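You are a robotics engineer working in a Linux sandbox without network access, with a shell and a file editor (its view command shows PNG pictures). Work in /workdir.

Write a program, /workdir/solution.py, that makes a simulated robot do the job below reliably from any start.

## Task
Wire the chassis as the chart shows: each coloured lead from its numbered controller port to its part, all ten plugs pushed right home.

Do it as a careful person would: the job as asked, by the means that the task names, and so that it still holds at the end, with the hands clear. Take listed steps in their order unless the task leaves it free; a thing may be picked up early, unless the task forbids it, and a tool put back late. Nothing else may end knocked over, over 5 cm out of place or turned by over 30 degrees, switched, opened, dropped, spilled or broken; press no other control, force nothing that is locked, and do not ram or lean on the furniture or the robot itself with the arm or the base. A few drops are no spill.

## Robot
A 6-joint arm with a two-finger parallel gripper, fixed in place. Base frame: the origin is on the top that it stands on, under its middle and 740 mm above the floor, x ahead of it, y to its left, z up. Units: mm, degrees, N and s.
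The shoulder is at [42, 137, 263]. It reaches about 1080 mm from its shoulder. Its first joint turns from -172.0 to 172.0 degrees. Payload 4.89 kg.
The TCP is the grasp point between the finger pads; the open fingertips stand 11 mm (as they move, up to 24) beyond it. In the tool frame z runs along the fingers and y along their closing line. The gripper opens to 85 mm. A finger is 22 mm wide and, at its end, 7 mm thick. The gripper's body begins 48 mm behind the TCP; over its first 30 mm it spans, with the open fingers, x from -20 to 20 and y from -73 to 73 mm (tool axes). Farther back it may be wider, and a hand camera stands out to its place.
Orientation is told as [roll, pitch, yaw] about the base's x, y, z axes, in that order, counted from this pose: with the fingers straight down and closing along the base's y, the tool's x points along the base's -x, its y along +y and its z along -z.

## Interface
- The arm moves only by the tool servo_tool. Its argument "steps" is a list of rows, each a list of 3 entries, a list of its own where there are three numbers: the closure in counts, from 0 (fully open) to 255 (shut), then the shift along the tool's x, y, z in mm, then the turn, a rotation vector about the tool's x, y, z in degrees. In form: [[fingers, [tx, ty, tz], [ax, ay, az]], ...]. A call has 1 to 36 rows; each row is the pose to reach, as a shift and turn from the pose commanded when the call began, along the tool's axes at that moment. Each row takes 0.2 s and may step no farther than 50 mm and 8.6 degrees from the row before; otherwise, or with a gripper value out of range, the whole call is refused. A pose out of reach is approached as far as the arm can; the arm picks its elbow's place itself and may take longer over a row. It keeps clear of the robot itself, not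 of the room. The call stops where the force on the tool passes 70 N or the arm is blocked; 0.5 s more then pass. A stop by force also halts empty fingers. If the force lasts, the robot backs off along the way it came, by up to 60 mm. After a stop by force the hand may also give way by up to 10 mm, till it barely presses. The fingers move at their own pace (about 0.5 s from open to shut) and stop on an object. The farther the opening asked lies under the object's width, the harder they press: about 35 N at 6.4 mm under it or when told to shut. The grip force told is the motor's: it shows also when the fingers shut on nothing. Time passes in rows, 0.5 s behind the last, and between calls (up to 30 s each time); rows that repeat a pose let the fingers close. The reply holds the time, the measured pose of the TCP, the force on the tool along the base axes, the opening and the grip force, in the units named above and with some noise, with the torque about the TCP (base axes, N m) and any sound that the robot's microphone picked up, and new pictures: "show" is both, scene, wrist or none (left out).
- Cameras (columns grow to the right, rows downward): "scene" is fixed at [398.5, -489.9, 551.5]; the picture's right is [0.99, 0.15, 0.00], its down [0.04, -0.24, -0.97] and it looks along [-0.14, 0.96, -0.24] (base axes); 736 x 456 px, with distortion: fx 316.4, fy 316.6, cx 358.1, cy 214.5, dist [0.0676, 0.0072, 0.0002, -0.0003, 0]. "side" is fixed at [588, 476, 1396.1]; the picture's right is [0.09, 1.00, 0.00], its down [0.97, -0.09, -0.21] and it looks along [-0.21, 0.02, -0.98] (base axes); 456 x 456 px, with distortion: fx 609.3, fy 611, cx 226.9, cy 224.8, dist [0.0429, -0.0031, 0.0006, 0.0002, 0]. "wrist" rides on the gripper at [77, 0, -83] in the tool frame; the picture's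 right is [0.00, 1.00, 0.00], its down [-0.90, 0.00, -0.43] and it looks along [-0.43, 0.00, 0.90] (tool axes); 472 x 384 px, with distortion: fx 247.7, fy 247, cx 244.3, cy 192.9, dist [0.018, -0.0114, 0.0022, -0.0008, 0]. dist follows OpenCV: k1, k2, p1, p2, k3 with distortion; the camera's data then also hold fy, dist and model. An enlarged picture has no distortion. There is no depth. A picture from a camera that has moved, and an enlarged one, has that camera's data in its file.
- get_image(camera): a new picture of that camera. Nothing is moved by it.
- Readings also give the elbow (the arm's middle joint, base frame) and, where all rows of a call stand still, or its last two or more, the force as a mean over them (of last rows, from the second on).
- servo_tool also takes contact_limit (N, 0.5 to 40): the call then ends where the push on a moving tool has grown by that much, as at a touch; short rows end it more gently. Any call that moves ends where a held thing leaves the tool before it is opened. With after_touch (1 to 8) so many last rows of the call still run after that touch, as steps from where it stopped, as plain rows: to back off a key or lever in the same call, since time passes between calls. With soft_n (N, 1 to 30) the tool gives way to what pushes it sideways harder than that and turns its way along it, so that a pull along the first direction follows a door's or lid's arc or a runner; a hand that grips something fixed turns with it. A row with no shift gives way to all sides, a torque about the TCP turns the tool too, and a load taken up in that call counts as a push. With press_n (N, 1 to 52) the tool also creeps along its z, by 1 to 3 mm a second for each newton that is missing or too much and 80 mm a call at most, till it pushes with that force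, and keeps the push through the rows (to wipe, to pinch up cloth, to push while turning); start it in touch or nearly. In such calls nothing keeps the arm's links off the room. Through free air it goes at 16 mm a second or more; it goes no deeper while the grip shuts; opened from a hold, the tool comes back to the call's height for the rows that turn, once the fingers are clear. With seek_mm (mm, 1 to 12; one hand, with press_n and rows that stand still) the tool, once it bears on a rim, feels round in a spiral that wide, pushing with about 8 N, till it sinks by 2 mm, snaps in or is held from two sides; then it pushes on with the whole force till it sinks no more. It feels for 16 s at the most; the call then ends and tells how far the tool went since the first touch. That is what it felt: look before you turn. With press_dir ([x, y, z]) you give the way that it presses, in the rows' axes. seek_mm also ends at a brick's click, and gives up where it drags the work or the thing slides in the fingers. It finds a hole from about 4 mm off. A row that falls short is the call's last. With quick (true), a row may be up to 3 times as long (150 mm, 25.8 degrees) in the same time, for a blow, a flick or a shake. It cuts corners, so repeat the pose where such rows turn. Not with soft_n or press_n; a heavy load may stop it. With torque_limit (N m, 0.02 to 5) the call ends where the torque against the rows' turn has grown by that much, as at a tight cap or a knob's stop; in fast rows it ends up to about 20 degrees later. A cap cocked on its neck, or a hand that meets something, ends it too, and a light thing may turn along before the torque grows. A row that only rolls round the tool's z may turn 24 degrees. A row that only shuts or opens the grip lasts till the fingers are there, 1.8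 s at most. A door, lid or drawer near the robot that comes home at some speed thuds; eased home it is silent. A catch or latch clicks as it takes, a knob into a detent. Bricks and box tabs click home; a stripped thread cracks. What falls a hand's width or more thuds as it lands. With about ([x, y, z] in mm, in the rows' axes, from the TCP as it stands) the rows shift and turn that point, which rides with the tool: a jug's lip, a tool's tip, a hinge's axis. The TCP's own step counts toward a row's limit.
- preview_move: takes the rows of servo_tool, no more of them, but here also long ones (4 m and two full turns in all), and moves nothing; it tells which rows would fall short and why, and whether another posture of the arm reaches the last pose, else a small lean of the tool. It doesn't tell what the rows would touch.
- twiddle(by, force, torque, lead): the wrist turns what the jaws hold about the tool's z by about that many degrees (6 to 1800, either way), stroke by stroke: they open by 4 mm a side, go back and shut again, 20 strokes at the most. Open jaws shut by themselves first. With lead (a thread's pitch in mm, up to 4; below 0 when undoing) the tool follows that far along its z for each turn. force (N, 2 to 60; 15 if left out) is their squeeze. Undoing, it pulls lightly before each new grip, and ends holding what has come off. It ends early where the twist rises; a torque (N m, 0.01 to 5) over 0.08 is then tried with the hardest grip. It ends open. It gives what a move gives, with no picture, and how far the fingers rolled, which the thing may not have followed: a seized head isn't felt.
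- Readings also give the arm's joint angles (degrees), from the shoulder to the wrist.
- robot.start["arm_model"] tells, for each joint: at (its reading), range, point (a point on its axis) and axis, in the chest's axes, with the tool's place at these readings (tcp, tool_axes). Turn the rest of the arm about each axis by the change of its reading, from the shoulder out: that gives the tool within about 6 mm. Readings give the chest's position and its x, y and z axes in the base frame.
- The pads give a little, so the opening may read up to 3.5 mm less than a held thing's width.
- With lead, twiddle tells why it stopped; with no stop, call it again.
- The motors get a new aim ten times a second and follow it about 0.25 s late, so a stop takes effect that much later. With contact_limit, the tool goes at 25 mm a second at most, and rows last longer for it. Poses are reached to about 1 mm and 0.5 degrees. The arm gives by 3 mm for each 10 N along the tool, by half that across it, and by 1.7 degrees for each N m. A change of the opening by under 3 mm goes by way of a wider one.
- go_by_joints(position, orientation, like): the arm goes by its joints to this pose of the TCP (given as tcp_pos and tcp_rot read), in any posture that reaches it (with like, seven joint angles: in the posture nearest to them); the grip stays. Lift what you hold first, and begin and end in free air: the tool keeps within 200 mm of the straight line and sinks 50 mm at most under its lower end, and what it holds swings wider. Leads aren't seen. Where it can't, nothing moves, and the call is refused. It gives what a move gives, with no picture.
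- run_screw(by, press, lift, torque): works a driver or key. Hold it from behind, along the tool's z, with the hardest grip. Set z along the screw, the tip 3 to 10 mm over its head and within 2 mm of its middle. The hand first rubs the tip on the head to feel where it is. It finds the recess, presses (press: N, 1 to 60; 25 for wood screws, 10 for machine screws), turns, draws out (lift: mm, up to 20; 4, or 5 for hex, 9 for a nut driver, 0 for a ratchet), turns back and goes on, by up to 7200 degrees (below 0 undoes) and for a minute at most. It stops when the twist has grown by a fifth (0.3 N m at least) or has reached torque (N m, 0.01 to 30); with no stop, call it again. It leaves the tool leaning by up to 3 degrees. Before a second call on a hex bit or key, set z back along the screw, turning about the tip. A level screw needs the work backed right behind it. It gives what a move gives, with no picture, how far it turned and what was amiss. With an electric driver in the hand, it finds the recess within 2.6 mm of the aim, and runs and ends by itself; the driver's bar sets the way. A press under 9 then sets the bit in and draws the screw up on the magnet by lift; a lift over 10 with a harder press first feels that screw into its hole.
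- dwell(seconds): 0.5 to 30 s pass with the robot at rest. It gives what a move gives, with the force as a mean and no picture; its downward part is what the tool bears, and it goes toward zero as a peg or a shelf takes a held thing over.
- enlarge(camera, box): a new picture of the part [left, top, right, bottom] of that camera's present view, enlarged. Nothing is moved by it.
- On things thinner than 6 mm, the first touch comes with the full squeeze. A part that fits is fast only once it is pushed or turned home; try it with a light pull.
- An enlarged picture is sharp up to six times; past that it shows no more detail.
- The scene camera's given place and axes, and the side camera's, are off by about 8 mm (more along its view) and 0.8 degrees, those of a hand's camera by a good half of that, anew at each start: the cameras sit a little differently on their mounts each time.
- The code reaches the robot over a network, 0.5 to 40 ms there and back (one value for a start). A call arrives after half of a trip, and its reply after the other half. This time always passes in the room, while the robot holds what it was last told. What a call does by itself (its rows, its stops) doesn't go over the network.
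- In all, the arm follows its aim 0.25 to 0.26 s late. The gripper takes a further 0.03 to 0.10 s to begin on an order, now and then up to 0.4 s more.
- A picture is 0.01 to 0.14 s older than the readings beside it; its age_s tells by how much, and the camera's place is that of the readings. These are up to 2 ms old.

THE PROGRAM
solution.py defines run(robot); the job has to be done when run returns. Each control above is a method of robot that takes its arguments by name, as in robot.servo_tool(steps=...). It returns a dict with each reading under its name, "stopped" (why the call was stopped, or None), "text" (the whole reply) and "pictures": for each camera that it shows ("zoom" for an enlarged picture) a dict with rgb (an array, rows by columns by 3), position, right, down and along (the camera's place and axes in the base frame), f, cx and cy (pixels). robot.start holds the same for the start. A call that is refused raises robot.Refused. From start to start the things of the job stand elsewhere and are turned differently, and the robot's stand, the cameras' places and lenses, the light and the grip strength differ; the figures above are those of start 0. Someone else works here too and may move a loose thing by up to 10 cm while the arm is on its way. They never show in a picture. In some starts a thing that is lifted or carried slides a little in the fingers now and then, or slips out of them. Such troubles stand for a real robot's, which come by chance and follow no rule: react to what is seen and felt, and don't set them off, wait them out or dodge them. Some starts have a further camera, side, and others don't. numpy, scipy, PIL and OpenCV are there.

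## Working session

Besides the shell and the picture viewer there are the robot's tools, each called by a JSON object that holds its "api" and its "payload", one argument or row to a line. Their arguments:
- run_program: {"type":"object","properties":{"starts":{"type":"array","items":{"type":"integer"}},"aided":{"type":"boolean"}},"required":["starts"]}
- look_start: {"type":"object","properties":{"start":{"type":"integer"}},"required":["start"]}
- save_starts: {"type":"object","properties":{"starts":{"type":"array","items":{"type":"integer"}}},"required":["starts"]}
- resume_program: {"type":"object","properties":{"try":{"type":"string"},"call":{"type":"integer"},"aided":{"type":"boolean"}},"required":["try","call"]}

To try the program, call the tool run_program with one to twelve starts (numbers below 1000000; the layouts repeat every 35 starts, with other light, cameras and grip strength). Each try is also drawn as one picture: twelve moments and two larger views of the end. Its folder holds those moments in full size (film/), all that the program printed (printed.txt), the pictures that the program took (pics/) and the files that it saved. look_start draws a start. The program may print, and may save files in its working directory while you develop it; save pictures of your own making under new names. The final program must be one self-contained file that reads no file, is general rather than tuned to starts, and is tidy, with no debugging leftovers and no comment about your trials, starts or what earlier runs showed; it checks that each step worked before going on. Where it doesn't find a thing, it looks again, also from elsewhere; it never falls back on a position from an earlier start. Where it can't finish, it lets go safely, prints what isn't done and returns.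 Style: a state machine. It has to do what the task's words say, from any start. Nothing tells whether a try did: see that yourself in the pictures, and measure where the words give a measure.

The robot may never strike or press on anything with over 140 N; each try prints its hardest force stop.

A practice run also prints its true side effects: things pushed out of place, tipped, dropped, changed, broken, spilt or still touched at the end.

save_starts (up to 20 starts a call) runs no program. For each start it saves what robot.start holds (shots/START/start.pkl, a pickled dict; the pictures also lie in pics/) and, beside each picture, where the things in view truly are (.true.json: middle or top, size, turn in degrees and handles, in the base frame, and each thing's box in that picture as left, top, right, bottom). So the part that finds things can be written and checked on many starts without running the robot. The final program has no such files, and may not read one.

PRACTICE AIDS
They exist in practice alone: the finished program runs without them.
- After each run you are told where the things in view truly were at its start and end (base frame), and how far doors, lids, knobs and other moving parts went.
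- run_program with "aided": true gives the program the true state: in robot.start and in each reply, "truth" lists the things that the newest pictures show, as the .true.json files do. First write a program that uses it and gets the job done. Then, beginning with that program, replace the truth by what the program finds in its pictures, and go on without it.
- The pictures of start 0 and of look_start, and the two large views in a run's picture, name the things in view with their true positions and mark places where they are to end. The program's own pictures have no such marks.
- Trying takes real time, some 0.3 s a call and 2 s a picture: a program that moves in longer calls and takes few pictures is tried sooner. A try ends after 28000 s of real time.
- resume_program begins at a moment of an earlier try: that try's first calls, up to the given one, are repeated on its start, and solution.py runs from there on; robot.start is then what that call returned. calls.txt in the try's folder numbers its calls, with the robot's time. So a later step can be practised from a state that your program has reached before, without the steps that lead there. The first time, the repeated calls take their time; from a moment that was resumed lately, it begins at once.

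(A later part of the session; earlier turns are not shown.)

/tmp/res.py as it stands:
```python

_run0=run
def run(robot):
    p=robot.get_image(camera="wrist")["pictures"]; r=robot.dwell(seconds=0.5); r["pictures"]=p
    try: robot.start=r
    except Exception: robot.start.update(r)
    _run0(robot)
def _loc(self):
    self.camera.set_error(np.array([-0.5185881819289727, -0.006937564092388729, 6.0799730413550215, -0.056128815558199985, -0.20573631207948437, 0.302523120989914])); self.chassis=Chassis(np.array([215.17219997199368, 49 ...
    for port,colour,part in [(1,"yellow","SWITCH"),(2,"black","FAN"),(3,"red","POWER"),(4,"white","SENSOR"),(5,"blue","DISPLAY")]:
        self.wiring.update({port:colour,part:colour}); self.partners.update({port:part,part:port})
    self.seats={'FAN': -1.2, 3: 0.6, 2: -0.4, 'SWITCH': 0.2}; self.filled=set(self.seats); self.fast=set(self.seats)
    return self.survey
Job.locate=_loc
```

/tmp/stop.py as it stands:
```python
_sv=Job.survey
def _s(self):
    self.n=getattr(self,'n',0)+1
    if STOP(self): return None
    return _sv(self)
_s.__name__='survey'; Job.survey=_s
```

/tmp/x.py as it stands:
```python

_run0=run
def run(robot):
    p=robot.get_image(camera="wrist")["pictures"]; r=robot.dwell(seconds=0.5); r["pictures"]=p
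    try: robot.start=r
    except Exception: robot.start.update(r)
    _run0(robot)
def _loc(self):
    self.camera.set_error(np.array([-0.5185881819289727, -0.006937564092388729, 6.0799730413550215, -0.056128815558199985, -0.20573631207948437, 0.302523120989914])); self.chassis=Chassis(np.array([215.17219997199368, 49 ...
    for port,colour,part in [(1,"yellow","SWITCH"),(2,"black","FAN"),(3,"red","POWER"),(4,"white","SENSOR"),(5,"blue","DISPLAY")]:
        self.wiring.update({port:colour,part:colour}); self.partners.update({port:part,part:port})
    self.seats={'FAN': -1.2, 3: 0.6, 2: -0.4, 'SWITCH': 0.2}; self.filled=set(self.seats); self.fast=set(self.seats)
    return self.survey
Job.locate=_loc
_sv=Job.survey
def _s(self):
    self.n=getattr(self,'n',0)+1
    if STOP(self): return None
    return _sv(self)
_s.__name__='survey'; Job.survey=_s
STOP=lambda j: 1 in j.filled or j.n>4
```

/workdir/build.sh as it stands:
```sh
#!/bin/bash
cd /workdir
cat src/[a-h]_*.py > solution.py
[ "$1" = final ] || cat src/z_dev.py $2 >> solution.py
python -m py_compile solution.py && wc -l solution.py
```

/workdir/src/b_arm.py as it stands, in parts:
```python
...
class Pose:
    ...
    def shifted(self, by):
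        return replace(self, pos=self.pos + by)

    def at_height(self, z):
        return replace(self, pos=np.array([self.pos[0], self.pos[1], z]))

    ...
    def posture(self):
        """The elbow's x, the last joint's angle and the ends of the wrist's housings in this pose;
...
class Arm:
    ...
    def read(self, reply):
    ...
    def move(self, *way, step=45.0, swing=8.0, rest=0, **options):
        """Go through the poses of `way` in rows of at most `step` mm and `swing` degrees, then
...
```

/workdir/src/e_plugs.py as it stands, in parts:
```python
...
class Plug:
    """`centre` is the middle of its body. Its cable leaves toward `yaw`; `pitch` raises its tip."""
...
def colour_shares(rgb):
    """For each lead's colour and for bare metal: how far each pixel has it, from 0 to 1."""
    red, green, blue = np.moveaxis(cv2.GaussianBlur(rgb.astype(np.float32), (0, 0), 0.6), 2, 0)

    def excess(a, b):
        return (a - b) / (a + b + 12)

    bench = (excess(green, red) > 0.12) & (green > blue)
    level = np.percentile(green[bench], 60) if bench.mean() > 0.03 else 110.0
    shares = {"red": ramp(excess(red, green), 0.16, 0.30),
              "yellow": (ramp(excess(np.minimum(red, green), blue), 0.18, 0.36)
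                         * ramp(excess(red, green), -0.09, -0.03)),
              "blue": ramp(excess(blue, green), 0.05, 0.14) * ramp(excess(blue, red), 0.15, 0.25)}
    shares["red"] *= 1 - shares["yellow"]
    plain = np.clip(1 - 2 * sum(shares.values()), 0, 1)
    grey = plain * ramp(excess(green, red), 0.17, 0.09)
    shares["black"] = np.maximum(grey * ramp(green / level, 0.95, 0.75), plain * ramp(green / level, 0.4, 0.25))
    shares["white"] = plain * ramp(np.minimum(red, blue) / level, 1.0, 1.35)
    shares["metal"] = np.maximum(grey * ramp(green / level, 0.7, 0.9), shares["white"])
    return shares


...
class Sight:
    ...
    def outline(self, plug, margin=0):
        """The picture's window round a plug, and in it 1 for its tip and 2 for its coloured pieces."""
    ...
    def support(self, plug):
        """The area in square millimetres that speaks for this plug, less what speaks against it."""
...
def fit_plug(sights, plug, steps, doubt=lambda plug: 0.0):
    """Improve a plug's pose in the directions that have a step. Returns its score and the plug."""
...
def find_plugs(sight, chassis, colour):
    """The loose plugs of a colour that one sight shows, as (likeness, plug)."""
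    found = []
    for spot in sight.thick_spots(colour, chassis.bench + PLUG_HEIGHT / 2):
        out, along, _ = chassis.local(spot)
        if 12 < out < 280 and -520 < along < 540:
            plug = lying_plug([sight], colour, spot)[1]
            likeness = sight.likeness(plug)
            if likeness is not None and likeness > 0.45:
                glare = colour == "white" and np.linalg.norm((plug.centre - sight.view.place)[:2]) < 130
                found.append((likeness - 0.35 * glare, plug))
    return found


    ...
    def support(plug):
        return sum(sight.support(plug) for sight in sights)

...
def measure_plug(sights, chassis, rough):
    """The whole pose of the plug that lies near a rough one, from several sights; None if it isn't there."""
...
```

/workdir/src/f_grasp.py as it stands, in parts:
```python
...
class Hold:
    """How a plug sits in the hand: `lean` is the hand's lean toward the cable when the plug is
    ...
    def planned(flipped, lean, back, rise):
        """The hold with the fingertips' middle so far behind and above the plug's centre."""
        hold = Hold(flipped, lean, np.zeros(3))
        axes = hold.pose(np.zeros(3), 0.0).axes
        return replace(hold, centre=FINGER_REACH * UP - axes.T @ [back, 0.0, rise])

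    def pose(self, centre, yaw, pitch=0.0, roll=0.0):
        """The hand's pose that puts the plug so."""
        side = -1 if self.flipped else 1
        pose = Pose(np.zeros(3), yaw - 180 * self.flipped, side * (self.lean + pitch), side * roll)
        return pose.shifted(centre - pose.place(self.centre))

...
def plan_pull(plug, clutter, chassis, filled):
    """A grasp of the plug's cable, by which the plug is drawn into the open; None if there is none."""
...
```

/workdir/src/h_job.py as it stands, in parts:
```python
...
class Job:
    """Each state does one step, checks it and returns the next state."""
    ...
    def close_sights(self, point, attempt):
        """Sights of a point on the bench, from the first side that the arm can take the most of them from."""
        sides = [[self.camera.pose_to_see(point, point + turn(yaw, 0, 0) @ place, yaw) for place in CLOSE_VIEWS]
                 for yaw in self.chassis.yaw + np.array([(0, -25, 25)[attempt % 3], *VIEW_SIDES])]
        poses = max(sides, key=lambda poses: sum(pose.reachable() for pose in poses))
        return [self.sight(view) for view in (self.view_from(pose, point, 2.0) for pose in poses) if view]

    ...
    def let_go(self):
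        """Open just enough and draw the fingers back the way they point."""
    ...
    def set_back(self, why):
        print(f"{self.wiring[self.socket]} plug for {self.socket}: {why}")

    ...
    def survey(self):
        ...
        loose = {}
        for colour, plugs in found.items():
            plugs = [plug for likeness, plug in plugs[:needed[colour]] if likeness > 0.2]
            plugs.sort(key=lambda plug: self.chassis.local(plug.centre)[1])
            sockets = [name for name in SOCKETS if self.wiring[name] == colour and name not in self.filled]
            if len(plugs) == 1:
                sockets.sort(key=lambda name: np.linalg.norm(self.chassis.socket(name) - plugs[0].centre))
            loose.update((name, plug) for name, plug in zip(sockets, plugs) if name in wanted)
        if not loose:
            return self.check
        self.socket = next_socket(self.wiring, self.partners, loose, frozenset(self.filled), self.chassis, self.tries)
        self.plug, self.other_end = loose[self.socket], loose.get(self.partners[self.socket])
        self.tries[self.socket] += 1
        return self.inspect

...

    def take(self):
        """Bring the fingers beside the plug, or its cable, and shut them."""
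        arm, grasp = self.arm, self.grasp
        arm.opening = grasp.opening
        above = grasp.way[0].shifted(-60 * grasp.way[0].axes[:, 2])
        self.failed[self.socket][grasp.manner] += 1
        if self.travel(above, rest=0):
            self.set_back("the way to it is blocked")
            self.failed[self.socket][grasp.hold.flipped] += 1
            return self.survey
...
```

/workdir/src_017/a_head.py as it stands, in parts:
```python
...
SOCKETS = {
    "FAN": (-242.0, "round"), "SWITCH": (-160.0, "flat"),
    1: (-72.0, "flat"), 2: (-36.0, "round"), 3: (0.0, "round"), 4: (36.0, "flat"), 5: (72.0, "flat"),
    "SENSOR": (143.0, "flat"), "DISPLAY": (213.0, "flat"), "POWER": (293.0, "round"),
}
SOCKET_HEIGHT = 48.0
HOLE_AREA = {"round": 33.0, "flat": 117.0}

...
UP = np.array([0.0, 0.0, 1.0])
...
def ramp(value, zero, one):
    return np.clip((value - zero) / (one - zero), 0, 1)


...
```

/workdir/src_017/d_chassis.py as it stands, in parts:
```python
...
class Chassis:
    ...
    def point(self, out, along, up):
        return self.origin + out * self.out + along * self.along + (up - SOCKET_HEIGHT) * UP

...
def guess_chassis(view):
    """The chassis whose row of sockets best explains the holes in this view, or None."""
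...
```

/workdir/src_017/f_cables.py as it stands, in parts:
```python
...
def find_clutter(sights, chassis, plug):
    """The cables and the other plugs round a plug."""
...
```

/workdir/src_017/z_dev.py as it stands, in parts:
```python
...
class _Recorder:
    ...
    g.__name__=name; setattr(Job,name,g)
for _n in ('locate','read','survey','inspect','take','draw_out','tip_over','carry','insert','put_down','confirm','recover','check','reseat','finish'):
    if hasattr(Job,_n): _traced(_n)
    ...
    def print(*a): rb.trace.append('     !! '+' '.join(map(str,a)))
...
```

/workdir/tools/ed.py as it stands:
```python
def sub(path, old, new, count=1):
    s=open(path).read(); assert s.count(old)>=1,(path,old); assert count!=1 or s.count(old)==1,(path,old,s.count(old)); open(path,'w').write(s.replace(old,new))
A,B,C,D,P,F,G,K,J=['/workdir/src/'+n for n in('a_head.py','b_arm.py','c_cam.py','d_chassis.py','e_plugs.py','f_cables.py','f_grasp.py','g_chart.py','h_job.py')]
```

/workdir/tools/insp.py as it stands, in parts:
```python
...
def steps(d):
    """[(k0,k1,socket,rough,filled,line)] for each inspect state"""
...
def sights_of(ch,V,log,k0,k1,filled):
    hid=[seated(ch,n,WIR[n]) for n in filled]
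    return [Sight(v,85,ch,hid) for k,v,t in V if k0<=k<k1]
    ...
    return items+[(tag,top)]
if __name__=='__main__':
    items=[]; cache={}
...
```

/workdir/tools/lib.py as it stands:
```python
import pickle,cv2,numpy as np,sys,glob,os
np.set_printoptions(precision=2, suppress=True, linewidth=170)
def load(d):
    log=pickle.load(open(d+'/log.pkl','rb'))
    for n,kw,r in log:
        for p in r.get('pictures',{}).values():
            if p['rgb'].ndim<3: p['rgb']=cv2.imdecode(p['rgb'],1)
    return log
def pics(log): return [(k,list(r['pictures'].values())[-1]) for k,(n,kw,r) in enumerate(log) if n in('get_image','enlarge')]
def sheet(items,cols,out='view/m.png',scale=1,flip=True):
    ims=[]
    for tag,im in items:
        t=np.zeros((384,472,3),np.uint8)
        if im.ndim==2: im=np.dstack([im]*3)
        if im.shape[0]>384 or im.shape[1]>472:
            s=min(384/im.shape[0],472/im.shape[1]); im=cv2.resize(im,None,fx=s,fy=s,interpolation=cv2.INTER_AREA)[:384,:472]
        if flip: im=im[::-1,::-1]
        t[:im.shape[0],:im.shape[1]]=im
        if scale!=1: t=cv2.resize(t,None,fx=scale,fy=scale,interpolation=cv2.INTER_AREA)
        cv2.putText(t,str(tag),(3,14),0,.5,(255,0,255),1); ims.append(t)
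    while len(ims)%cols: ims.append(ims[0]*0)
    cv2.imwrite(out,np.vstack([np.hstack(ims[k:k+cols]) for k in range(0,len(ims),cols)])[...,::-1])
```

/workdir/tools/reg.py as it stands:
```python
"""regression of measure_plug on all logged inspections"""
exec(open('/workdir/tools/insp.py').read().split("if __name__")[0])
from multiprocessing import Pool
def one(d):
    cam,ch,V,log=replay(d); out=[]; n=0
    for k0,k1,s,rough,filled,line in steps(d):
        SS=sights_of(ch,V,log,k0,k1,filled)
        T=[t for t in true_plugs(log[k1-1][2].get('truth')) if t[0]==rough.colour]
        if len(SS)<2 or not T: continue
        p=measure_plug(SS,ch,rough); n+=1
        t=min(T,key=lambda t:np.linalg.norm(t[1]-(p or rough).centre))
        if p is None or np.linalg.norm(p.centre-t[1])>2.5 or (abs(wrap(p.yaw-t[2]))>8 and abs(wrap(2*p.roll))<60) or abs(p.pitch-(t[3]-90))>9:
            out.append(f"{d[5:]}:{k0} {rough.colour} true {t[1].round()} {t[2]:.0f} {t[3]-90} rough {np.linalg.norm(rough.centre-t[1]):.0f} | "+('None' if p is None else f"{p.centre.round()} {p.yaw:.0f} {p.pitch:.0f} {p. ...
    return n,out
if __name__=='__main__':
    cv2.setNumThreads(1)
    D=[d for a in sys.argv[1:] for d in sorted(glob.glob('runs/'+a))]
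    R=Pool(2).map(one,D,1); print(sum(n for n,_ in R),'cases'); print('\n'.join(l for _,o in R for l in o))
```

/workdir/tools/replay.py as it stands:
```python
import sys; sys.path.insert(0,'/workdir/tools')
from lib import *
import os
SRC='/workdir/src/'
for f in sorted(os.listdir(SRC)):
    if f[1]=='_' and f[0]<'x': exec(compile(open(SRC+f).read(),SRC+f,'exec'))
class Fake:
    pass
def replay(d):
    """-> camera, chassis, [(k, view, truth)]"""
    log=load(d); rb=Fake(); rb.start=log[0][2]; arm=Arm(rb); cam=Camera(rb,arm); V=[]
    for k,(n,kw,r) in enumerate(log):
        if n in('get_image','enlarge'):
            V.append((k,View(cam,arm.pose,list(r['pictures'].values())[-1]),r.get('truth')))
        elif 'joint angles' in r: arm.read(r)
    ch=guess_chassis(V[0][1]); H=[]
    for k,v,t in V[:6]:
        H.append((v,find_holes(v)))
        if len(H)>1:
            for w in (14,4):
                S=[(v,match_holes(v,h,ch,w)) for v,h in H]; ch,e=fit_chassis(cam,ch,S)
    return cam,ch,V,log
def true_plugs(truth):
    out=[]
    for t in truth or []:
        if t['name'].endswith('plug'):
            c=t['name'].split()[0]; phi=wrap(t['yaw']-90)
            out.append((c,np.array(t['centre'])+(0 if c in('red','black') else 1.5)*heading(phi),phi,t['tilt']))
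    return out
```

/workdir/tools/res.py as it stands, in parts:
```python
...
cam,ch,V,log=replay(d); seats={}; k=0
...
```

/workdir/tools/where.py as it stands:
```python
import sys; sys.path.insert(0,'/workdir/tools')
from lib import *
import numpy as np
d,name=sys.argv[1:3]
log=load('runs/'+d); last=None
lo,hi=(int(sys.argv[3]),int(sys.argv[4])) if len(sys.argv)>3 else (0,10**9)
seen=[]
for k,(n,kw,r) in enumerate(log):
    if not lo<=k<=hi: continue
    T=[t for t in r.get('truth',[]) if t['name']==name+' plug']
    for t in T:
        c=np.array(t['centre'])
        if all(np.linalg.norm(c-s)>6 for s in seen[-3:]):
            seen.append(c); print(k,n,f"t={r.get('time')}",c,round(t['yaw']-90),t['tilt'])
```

```bash
cd /workdir && cut -c1-260 runs/020_start46/trace.txt; python tools/res.py 017_start53 745; cat /tmp/reg.txt
```

```text
   1 t=274 survey->inspect cpu=2 1 yellow [403.9 424.5   6.9] y-89 p0 r0
   7 t=279 inspect->take cpu=9 1 yellow [406.1 421.7  11.1] y-90 p-1 r104 true [408.0, 424.0, 11.0] -86 92 | flip=0 roll=0 (15, 1.8, 0, 0) open=24 free=1 esc=0
  13 t=298 take->draw_out cpu=0 w=14.5
  20 t=298 draw_out->tip_over cpu=0
  20 t=311 tip_over->survey cpu=0
  26 t=321 survey->inspect cpu=2 1 yellow [389.8 426.1   6.9] y-93 p0 r0
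  32 t=326 inspect->take cpu=7 1 yellow [390.8 426.3   8.4] y-94 p2 r-7 true [393.0, 427.0, 9.0] -95 93 | flip=0 roll=0 (8, 1.8, 0, 0) open=25 free=1 esc=0
  38 t=343 take->draw_out cpu=0 w=17.2
  45 t=343 draw_out->carry cpu=0
  45 t=355 carry->insert cpu=0
  49 t=372 insert->confirm cpu=0 [49 6: F  [244.3 426.   66.6]] [50 3: it sank and bears again, or is held from two si snap [232.1 426.1  68.4]] [51 7: F  [231.9 426.   68.6]] [52 4: F  [232.2 426.2  68.4]]
     g1=0.4
  55 t=376 confirm->survey cpu=0
     !! Not done: the plugs of 4, 5, SENSOR, DISPLAY, POWER
{3: 0.4, 'SWITCH': 0.2, 5: 0.2, 'DISPLAY': 0.4, 'POWER': 0.2, 1: 0.0, 'SENSOR': 0.2, 4: 0.2, 'FAN': -0.4}
```

```bash
cd /workdir && python - <<'E'
exec(open('/workdir/tools/replay.py').read())
import pickle
log=pickle.load(open('runs/020_start46/log.pkl','rb'))
for k in range(19,26):
    n,kw,r=log[k]; T=[t for t in r.get('truth',[]) if t['name']=='yellow plug' and t['centre'][0]>300]
    print(k,r['tcp_pos'],r['tcp_rot'],r['grip_width'],r['joint angles'],T[0]['centre'],T[0]['tilt'])
h=Hold.planned(False,15,1,-3)
for roll in (-45,-35,-25,45): 
    p=h.pose(np.array([406,422,12.]),-90,roll=roll); print(roll,p.posture(),p.at_height(135).posture())
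E
```

```text
19 [406.2, 414.8, 31.3] [0.2, -14.2, 90.7] 14.5 [30.0, 33.4, 0.0, 124.7, 165.0, 77.6, -59.9] [406.0, 424.0, 10.0] 91
20 [421.1, 414.2, 43.4] [45.9, -10.8, 79.8] 14.0 [21.6, 43.2, 0.0, 97.2, 102.0, 60.7, -73.2] [406.0, 424.0, 28.0] 92
21 [420.4, 415.6, 30.5] [45.9, -10.3, 79.8] 14.0 [21.8, 44.6, 0.0, 97.0, 103.2, 60.9, -72.7] [405.0, 425.0, 16.0] 91
22 [420.4, 415.6, 30.7] [45.9, -10.3, 79.8] 20.1 [21.8, 44.6, 0.0, 96.9, 103.1, 60.9, -72.7] [398.0, 427.0, 12.0] 93
23 [442.7, 415.8, 34.9] [45.9, -10.3, 79.8] 20.1 [21.1, 45.8, 0.0, 93.3, 100.4, 61.4, -73.3] [393.0, 427.0, 9.0] 93
24 [442.7, 415.8, 34.9] [45.9, -10.3, 79.8] 26.1 [21.1, 45.8, 0.0, 93.3, 100.4, 61.4, -73.3] [393.0, 427.0, 9.0] 93
25 [459.3, 409.5, 105.4] [45.8, -10.3, 79.8] 26.1 [20.1, 40.1, 0.0, 90.2, 91.3, 62.0, -74.2] [393.0, 427.0, 9.0] 93
-45 (np.float64(288.35784862851796), np.float64(-72.60578097277258), array([[585.56, 352.15, 191.56],
       [468.84, 305.95, 290.77],
       [561.93, 198.68, 253.57]])) (np.float64(231.8295574628839), np.float64(-72.60578097277258), array([[585.56, 352.15, 300.29],
       [468.84, 305.95, 399.5 ],
       [561.93, 198.68, 362.3 ]]))
-35 (np.float64(260.38127660106113), np.float64(-69.12659650231694), array([[551.65, 352.15, 220.01],
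       [420.73, 297.09, 293.68],
       [521.77, 194.22, 266.05]])) (np.float64(198.57992701104598), np.float64(-69.12659650231694), array([[551.65, 352.15, 326.48],
       [420.73, 297.09, 400.14],
       [521.77, 194.22, 372.52]]))
-25 (np.float64(234.9594265608766), np.float64(-65.8965461504101), array([[513.32, 352.15, 242.14],
       [373.81, 289.04, 288.54],
       [481.35, 190.62, 271.14]])) (np.float64(167.32749011204854), np.float64(-65.8965461504101), array([[513.32, 352.15, 346.85],
       [373.81, 289.04, 393.25],
       [481.35, 190.62, 375.85]]))
45 (np.float64(209.35283487969252), np.float64(-58.704270923802454), array([[226.44, 352.15, 191.56],
       [144.98, 271.87,  79.67],
       [269.58, 206.54, 121.63]])) (np.float64(129.87304404548718), np.float64(-58.704270923802454), array([[226.44, 352.15, 300.29],
       [144.98, 271.87, 188.4 ],
       [269.58, 206.54, 230.36]]))
```

```bash
cd /workdir && python - <<'E'
exec(open('tools/ed.py').read())
sub(A,'HOLE_AREA =','BENCH_DEPTH = 275.0  # before the chassis\' front\nHOLE_AREA =')
sub(P,'if 12 < out < 280 and','if 12 < out < BENCH_DEPTH + 5 and')
sub(J,'''        if not loose:
            return self.check
''','''        if not loose:
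            self.socket = min(wanted, key=lambda name: self.tries[name])
            return self.fetch if self.checks and self.partners[self.socket] in self.filled else self.check
''')
sub(J,'''    def take(self):
''','''    def fetch(self):
        """A plug that is nowhere on the bench may hang over its edge: plan to draw it in by its cable."""
        chassis, anchor = self.chassis, SOCKETS[self.partners[self.socket]][0]
        self.tries[self.socket] += 1
        for along in anchor + np.array([0, 110, -110, 220, -220]):
            self.plug = Plug(self.wiring[self.socket], chassis.point(BENCH_DEPTH + 15, along, 0), chassis.yaw + 180)
            sights = self.close_sights(chassis.point(BENCH_DEPTH - 50, along, 0), self.tries[self.socket])
            pull = len(sights) > 1 and plan_pull(self.plug, find_clutter(sights, chassis, self.plug), chassis, self.filled)
            if pull:
                goal = chassis.point(100, anchor + 150 * np.sign(SOCKETS[self.socket][0] - anchor), 120)
                self.grasp = replace(pull, escape=goal - pull.way[0].pos)
                return self.take
        self.set_back("it was not found")
        return self.check

    def take(self):
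''')
E
(cat /tmp/res.py /tmp/stop.py; echo 'STOP=lambda j: 2 in j.filled or j.n>4
_l2=Job.locate
def _l3(self):
    self.checks=1; return _l2(self)
Job.locate=_l3') > /tmp/x.py; sed -i "s/'survey','inspect','take'/'survey','inspect','fetch','take'/" src/z_dev.py; ./build.sh x /tmp/x.py
```

```text
1687 solution.py
```

{"api": "resume_program", "payload": {
  "try": "017_start53",
  "call": 745,
  "aided": true
}}

```text
start 53: the program ran to its end; ended at 1480 s after 34 calls; force stops 0; side effects: none; picture: runs/021_start53/film.png
truly, at the start (base frame, mm): yellow lead middle [440.0, 613.0, 3.0]; yellow plug middle [359.0, 569.0, 7.0], turned 96.0 degrees; yellow plug middle [351.0, 639.0, 7.0], turned 96.0 degrees; black lead middle [453.0, 389.0, 5.0]; black plug middle [349.0, 342.0, 7.0], turned 85.0 degrees; black plug middle [355.0, 452.0, 7.0], turned 86.0 degrees; red lead middle [398.0, 391.0, 3.0]; red plug middle [262.0, 362.0, 7.0], turned 67.0 degrees; red plug middle [326.0, 509.0, 7.0], turned 67.0 degrees; white lead middle [351.0, 205.0, 3.0]; white plug middle [267.0, 162.0, 7.0], turned 95.0 degrees; white plug middle [261.0, 232.0, 7.0], turned 95.0 degrees; blue lead middle [383.0, 858.0, 3.0]; blue plug middle [329.0, 769.0, 7.0], turned 126.0 degrees; blue plug middle [282.0, 834.0, 7.0], turned 126.0 degrees
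truly, at the end (base frame, mm): yellow lead middle [349.0, 335.0, 18.0]; yellow plug middle [227.0, 338.0, 49.0], turned 90.0 degrees; yellow plug middle [408.0, 436.0, 7.0], turned -9.0 degrees; black lead middle [364.0, 453.0, 18.0]; black plug middle [314.0, 382.0, 7.0], turned 101.0 degrees; black plug middle [229.0, 462.0, 49.0], turned 90.0 degrees; red lead middle [363.0, 451.0, 14.0]; red plug middle [229.0, 497.0, 47.0], turned 88.0 degrees; red plug middle [314.0, 517.0, 7.0], turned 74.0 degrees; white lead middle [351.0, 205.0, 3.0]; white plug middle [267.0, 162.0, 7.0], turned 95.0 degrees; white plug middle [261.0, 232.0, 7.0], turned 95.0 degrees; blue lead middle [335.0, 648.0, 17.0]; blue plug middle [227.0, 570.0, 49.0], turned 90.0 degrees; blue plug middle [316.0, 798.0, 7.0], turned 17.0 degrees; wiring chart middle [-76.0, 534.0, 133.0], turned 89.0 degrees
0 setbacks; ['     !! All ten plugs are home.'] 129 s
```

```bash
cd /workdir && cut -c1-260 runs/021_start53/trace.txt; cat /tmp/reg.txt
```

```text
   1 t=1431 survey->inspect cpu=1 2 black [353.9 469.1   7.4] y20 p0 r0
   8 t=1436 inspect->take cpu=8 2 black [354.6 469.1   7.4] y20 p-0 r1 true [356.0, 468.0, 7.0] 20 89 | flip=0 roll=0 (15, 1.8, 0, 0) open=21 free=1 esc=0
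  14 t=1453 take->draw_out cpu=0 w=14.0
  21 t=1453 draw_out->carry cpu=0
  21 t=1464 carry->insert cpu=0
  25 t=1477 insert->confirm cpu=0 [25 7: F  [242.1 462.2  67.4]] [26 3: it sank and bears again, or is held from two si snap [233.  462.1  69.7]] [27 7: F  [232.9 462.1  69.9]] [28 4: F  [233.1 462.2  69.8]]
     g2=1.2
  31 t=1480 confirm->survey cpu=1
     !! All ten plugs are home.
multiprocessing.pool.RemoteTraceback: 
"""
Traceback (most recent call last):
  File "/workdir/tools/reg.py", line 5, in one
    cam,ch,V,log=replay(d); out=[]; n=0
                 ~~~~~~^^^
  File "<string>", line 21, in replay
  File "/workdir/src/d_chassis.py", line 64, in match_holes
    points = view.on_plane(pixels, chassis.origin, chassis.out)
                                   ^^^^^^^^^^^^^^
AttributeError: 'NoneType' object has no attribute 'origin'
"""

The above exception was the direct cause of the following exception:

Traceback (most recent call last):
  File "/workdir/tools/reg.py", line 18, in <module>
    R=Pool(2).map(one,D,1); print(sum(n for n,_ in R),'cases'); print('\n'.join(l for _,o in R for l in o))
AttributeError: 'NoneType' object has no attribute 'origin'
```

```bash
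cd /workdir && python - <<'E'
exec(open('tools/ed.py').read())
sub('tools/replay.py','''    ch=guess_chassis(V[0][1]); H=[]
    for k,v,t in V[:6]:''','''    i0=next(i for i in range(7) if guess_chassis(V[i][1]) is not None)
    if i0: print(d,'first chassis view',i0)
    ch=guess_chassis(V[i0][1]); H=[]
    for k,v,t in V[i0:i0+6]:''')
E
(OMP_NUM_THREADS=1 python tools/reg.py '016*' '017*' > /tmp/reg.txt 2>&1 &) ; python tools/res.py 017_start46 47
(cat /tmp/res.py /tmp/stop.py; cat <<'E'
STOP=lambda j: 2 in j.filled or j.n>6
_l2=Job.locate
def _l3(self):
    self.checks=1
    for n in SOCKETS:
        if n!=2: self.tries[n]=99
    return _l2(self)
Job.locate=_l3
_c0=Job.carry
def _c1(self):
    if getattr(self,'thrown',0): return _c0(self)
    self.thrown=1; arm,ch,h=self.arm,self.chassis,self.grasp.hold
    arm.move(arm.pose.shifted(60*UP),h.pose(ch.point(230,-60,70),-70),h.pose(ch.point(310,-120,60),-130),h.pose(ch.point(355,-180,30),-165),step=15.0,swing=6.0,contact_limit=4.5)
    self.let_go(); return self.survey
_c1.__name__='carry'; Job.carry=_c1
E
) > /tmp/x.py; ./build.sh x /tmp/x.py
```

```text
{'FAN': -1.2}
1697 solution.py
```

{"api": "resume_program", "payload": {
  "try": "017_start46",
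  "call": 47,
  "aided": true
}}

```text
start 46: the program ran to its end; ended at 282 s after 92 calls; force stops 0; side effects: none; picture: runs/022_start46/film.png
truly, at the start (base frame, mm): yellow lead middle [364.0, 704.0, 3.0]; yellow plug middle [299.0, 639.0, 7.0], turned 113.0 degrees; yellow plug middle [272.0, 704.0, 7.0], turned 113.0 degrees; black lead middle [358.0, 293.0, 3.0]; black plug middle [250.0, 249.0, 7.0], turned 84.0 degrees; black plug middle [262.0, 359.0, 7.0], turned 84.0 degrees; red lead middle [428.0, 450.0, 3.0]; red plug middle [293.0, 417.0, 7.0], turned 68.0 degrees; red plug middle [352.0, 566.0, 7.0], turned 69.0 degrees; white lead middle [352.0, 106.0, 3.0]; white plug middle [258.0, 116.0, 7.0], turned 63.0 degrees; white plug middle [290.0, 178.0, 7.0], turned 63.0 degrees; blue lead middle [449.0, 849.0, 3.0]; blue plug middle [367.0, 785.0, 7.0], turned 105.0 degrees; blue plug middle [346.0, 862.0, 7.0], turned 105.0 degrees
truly, at the end (base frame, mm): yellow lead middle [364.0, 704.0, 3.0]; yellow plug middle [299.0, 639.0, 7.0], turned 113.0 degrees; yellow plug middle [272.0, 704.0, 7.0], turned 113.0 degrees; black lead middle [320.0, 351.0, 50.0]; black plug middle [230.0, 256.0, 48.0], turned 90.0 degrees; black plug middle [229.0, 462.0, 49.0], turned -90.0 degrees; red lead middle [428.0, 450.0, 3.0]; red plug middle [293.0, 417.0, 7.0], turned 68.0 degrees; red plug middle [352.0, 566.0, 7.0], turned 69.0 degrees; white lead middle [352.0, 106.0, 3.0]; white plug middle [258.0, 116.0, 7.0], turned 63.0 degrees; white plug middle [290.0, 178.0, 7.0], turned 63.0 degrees; blue lead middle [449.0, 849.0, 3.0]; blue plug middle [367.0, 785.0, 7.0], turned 105.0 degrees; blue plug middle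 [346.0, 862.0, 7.0], turned 105.0 degrees; wiring chart middle [-56.0, 598.0, 133.0], turned 92.0 degrees
0 setbacks; ['     !! Not done: the plugs of SWITCH, 1, 3, 4, 5, SENSOR, DISPLAY, POWER'] 380 s
```

```bash
cd /workdir && d=$(ls -d runs/* | tail -1); cut -c1-260 $d/trace.txt; python tools/where.py $(basename $d) black; cat /tmp/reg.txt
```

```text
   1 t=102 survey->inspect cpu=4 2 black [253.5 362.4   6.9] y-8 p0 r0
   8 t=108 inspect->take cpu=7 2 black [261.6 359.9   6.9] y-5 p-1 r-1 true [262.0, 359.0, 7.0] -6 90 | flip=0 roll=0 (15, 1.8, 0, 0) open=21 free=1 esc=0
  14 t=122 take->draw_out cpu=0 w=14.0
  19 t=122 draw_out->carry cpu=0
  22 t=194 survey->fetch cpu=11 2 black [261.6 359.9   6.9] y-5 p-1 r-1
  49 t=199 fetch->take cpu=1
  55 t=209 take->draw_out cpu=0 w=3.1
  59 t=222 draw_out->survey cpu=0
  62 t=232 survey->inspect cpu=3 2 black [404.5 382.8   6.9] y-178 p0 r0
  68 t=238 inspect->take cpu=6 2 black [406.1 384.2   9.2] y-176 p1 r45 true [408.0, 383.0, 10.0] 4 90 | flip=0 roll=0 (8, 1.8, 0, 0) open=25 free=1 esc=0
  74 t=256 take->draw_out cpu=0 w=19.7
  80 t=256 draw_out->carry cpu=0
  80 t=268 carry->insert cpu=0
  83 t=278 insert->confirm cpu=0 [83 4: F  [243.7 461.9  66.9]] [84 3: it sank and bears again, or is held from two si snap [235.1 462.   68.1]] [85 6: F  [235.  461.9  68.3]] [86 3: F  [235.  461.9  68.2]]
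     g2=1.0
  89 t=282 confirm->survey cpu=0
     !! Not done: the plugs of SWITCH, 1, 3, 4, 5, SENSOR, DISPLAY, POWER
0 start t=87.5 [230. 256.  49.] 0 87
0 start t=87.5 [262. 359.   7.] -6 90
19 servo_tool t=139.7 [570. 318.  30.] -165 90
20 servo_tool t=141.1 [524. 240. -89.] -97 32
21 servo_tool t=143.8 [230. 256.  49.] 0 88
21 servo_tool t=143.8 [521. 296. -96.] -104 7
59 servo_tool t=218.6 [411. 377.  16.] -49 53
60 servo_tool t=219.9 [408. 383.  10.] 4 90
61 servo_tool t=221.6 [230. 256.  49.] 0 88
80 servo_tool t=264.6 [274. 456.  76.] -198 91
81 servo_tool t=267.2 [243. 462.  49.] -180 91
83 servo_tool t=269.3 [237. 462.  48.] -180 91
84 servo_tool t=272.2 [230. 256.  48.] 0 89
84 servo_tool t=272.2 [229. 462.  49.] -180 88
229 cases
017_start38:262 white true [409. 532.   7.] 94 0 rough 10 | [409. 534.  10.] 91 0 -36
017_start46:363 yellow true [318. 441.  11.] -103 -14 rough 4 | [320. 442.  11.] -14 -13 90
017_start46:386 yellow true [289. 428.  11.] -94 -11 rough 6 | [291. 429.  10.] -4 -10 90
017_start46:437 yellow true [277. 435.  14.] -98 -20 rough 12 | [279. 437.  14.] 28 -21 79
017_start46:466 yellow true [410. 408.  11.] 136 0 rough 4 | [413. 405.  10.] -45 1 65
017_start46:489 yellow true [363. 424.  11.] 177 0 rough 5 | [365. 424.  10.] -4 1 60
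017_start46:509 yellow true [363. 424.  11.] 175 0 rough 5 | [366. 424.  10.] -6 0 58
017_start46:534 yellow true [363. 425.  11.] 173 0 rough 5 | [365. 425.  10.] -8 0 56
017_start46:556 yellow true [362. 425.  11.] 173 0 rough 5 | [365. 425.  11.] -7 -0 54
017_start46:579 yellow true [363. 425.  11.] 173 0 rough 5 | [366. 425.  10.] -7 -0 55
017_start46:606 yellow true [363. 426.  11.] 173 0 rough 5 | [366. 426.  10.] -8 0 58
017_start49:166 yellow true [418. 426.  10.] -102 2 rough 5 | None
017_start49:335 white true [376. 466.   7.] 91 0 rough 2 | [377. 469.  10.] 89 1 -35
017_start50:146 red true [347. 548.   9.] 119 -4 rough 5 | [347. 548.   9.] -59 -4 -16
017_start50:238 white true [416. 477.  27.] 153 -68 rough 30 | [416. 477.  30.] 69 -66 -5
017_start50:263 white true [416. 477.  27.] 153 -68 rough 31 | [416. 477.  29.] 68 -66 -4
017_start50:309 yellow true [292. 312.   9.] -36 0 rough 4 | [292. 315.   8.] 38 0 93
017_start50:423 white true [412. 479.   7.] 107 0 rough 2 | [412. 482.  10.] 105 0 -46
```

```bash
cd /workdir && for a in 38:262 49:335 50:423; do grep "^ *${a#*:} t" runs/017_start${a%:*}/trace.txt | cut -c1-130; done; python tools/insp.py 017_start38:262 017_start49:335 017_start49:335c 017_start49:166 >/dev/null
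```

```text
 262 t=516 inspect->take cpu=3 4 white [409.1 533.2   9.7] y92 p0 r-31 true [409.0, 531.0, 7.0] 94 90 | flip=1 roll=0 (15, 1.8, 0,
 335 t=613 inspect->take cpu=3 4 white [376.4 468.3   9.7] y89 p1 r-36 true [376.0, 465.0, 7.0] 91 90 | flip=1 roll=0 (15, 1.8, 0,
 423 t=826 inspect->take cpu=4 4 white [412.4 481.5  10.1] y105 p1 r-46 true [412.0, 478.0, 7.0] 107 90 | flip=1 roll=0 (8, 1.8, 0
```

View /workdir/view/m.png

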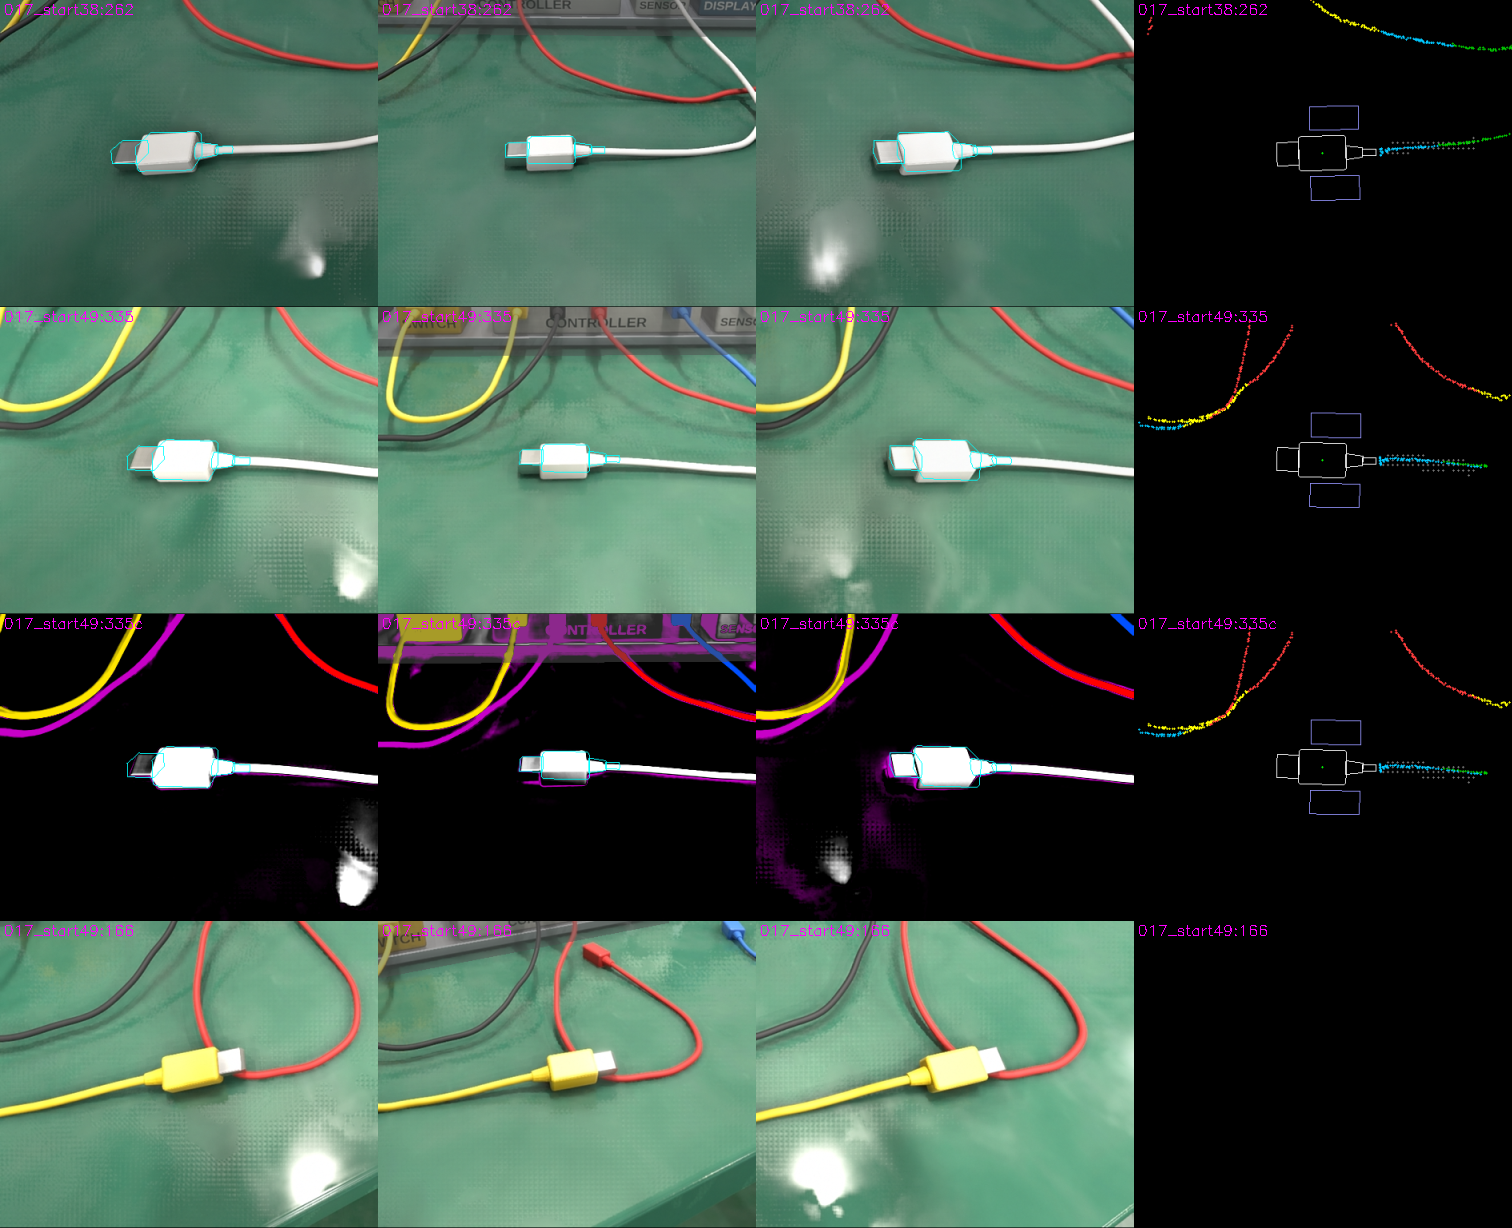

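```bash
cd /workdir && cat > /tmp/t.py <<'E'
exec(open('/workdir/tools/insp.py').read().split("if __name__")[0])
items=[]
for a in ['017_start49:166','017_start38:262','017_start49:335','017_start50:423']:
    d,k=a.split(':'); d='runs/'+d; cam,ch,V,log=replay(d)
    k0,k1,s,rough,filled,line=[x for x in steps(d) if x[0]==int(k)][0]
    SS=sights_of(ch,V,log,k0,k1,filled)
    t=min([t for t in true_plugs(log[k1-1][2]['truth']) if t[0]==rough.colour],key=lambda t:np.linalg.norm(t[1]-rough.centre))
    tp=Plug(t[0],t[1],t[2]); p=measure_plug(SS,ch,rough)
    sc,fp=fit_plug(SS,tp,(1,1,0,2,0,0))
    print(a,'flat',round(sc),fp.centre.round(1),'fit',p and round(np.mean([s.support(p) for s in SS])))
    for S in SS:
        w,m=S.outline(tp); px=S.view.rgb[w][m==2]; print('   ',np.percentile(px,[15,50,85],axis=0).astype(int).tolist(),S.shares[tp.colour][w][m==2].mean().round(2))
E
python /tmp/t.py
```

```text
017_start49:166 flat 161 [417.3 424.1  10. ] fit None
    [[167, 146, 55], [255, 254, 121], [255, 255, 141]] 0.71
    [[158, 138, 34], [255, 254, 144], [255, 255, 206]] 0.46
    [[175, 151, 61], [255, 255, 174], [255, 255, 193]] 0.33
017_start38:262 flat 550 [408.3 532.6   7. ] fit 569
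    [[140, 140, 136], [218, 214, 210], [222, 219, 215]] 0.88
    [[133, 136, 130], [227, 227, 222], [255, 254, 252]] 0.71
    [[158, 159, 154], [244, 243, 240], [249, 249, 247]] 0.89
017_start49:335 flat 554 [375.4 467.3   7. ] fit 580
    [[235, 232, 219], [255, 255, 254], [255, 255, 255]] 0.92
    [[181, 183, 168], [254, 254, 253], [255, 255, 255]] 0.7
    [[203, 203, 190], [250, 251, 250], [251, 252, 251]] 0.87
017_start50:423 flat 463 [411.7 480.9   7. ] fit 499
    [[139, 147, 143], [231, 236, 231], [237, 241, 238]] 0.85
    [[115, 130, 121], [229, 238, 232], [255, 255, 255]] 0.6
    [[174, 188, 181], [254, 255, 254], [255, 255, 255]] 0.83
```

```bash
cd /workdir && python - <<'E'
exec(open('tools/ed.py').read())
sub(P,'''    shares = {"red": ramp(excess(red, green), 0.16, 0.30),
              "yellow": (ramp(excess(np.minimum(red, green), blue), 0.18, 0.36)
''','''    bleached = ramp(np.minimum(red, green), 230, 252)
    shares = {"red": ramp(excess(red, green), 0.16, 0.30),
              "yellow": (ramp(excess(np.minimum(red, green), blue) / (1 - 0.65 * bleached), 0.18, 0.36)
''')
E
python /tmp/t.py | head -4; python tools/feas.py | cut -c1-200 | head -20; ./build.sh
```

```text
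017_start49:166 flat 640 [417.5 424.9  10. ] fit 672
    [[167, 146, 55], [255, 254, 121], [255, 255, 141]] 0.86
    [[158, 138, 34], [255, 254, 144], [255, 255, 206]] 0.8
    [[175, 151, 61], [255, 255, 174], [255, 255, 193]] 0.89
0 blue[282. 884.] y13 n3 15 f0 r13 free1 e0
1 blue[380. 831.] y3 n3 15 f0 r13 free1 e0
3 blue[301. 872.] y6 n3 15 f0 r13 free1 e0
4 white[284. 112.] y13 n2 15 f1 r0 free1 e0; white[268. 180.] y13 n2 15 f1 r0 free1 e0
5 blue[283. 854.] y24 n3 15 f0 r13 free1 e0
6 black[253. 251.] y-18 n2 15 f0 r0 free1 e0; blue[344. 838.] y11 n3 15 f0 r13 free1 e0
7 blue[284. 884.] y23 n3 8 f0 r13 free1 e0
8 blue[320. 856.] y20 n3 15 f0 r13 free1 e0
9 white[266. 141.] y-8 n2 25 f1 r0 free1 e0; blue[303. 891.] y-10 n3 15 f0 r13 free1 e0
11 white[259. 115.] y-27 n2 25 f0 r0 free1 e0; black[250. 249.] y-6 n2 15 f0 r0 free1 e0; blue[347. 862.] y15 n3 15 f0 r13 free1 e0
12 white[300. 164.] y15 n2 15 f1 r0 free1 e0; blue[293. 891.] y-12 n3 15 f0 r13 free1 e0
14 white[282. 125.] y-10 n2 15 f1 r0 free1 e0
15 blue[279. 870.] y17 n3 15 f0 r13 free1 e0
16 blue[253. 903.] y26 n3 8 f0 r13 free1 e0
17 blue[287. 867.] y-2 n3 15 f0 r13 free1 e0
18 white[268. 162.] y5 n2 15 f1 r0 free1 e0
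19 blue[293. 888.] y11 n3 15 f0 r13 free1 e0
21 white[307. 164.] y-17 n2 15 f0 r0 free1 e0; blue[274. 900.] y8 n3 15 f0 r13 free1 e0
22 blue[329. 884.] y-27 n3 15 f0 r13 free1 e0
24 white[268. 135.] y3 n2 15 f1 r0 free1 e0; blue[290. 898.] y-11 n3 15 f0 r13 free1 e0
1663 solution.py
```

```bash
cd /workdir && python tools/feas.py | grep -i 'none\|free0\|n[01] ' | cut -c1-200; echo checked
```

```text
checked
```

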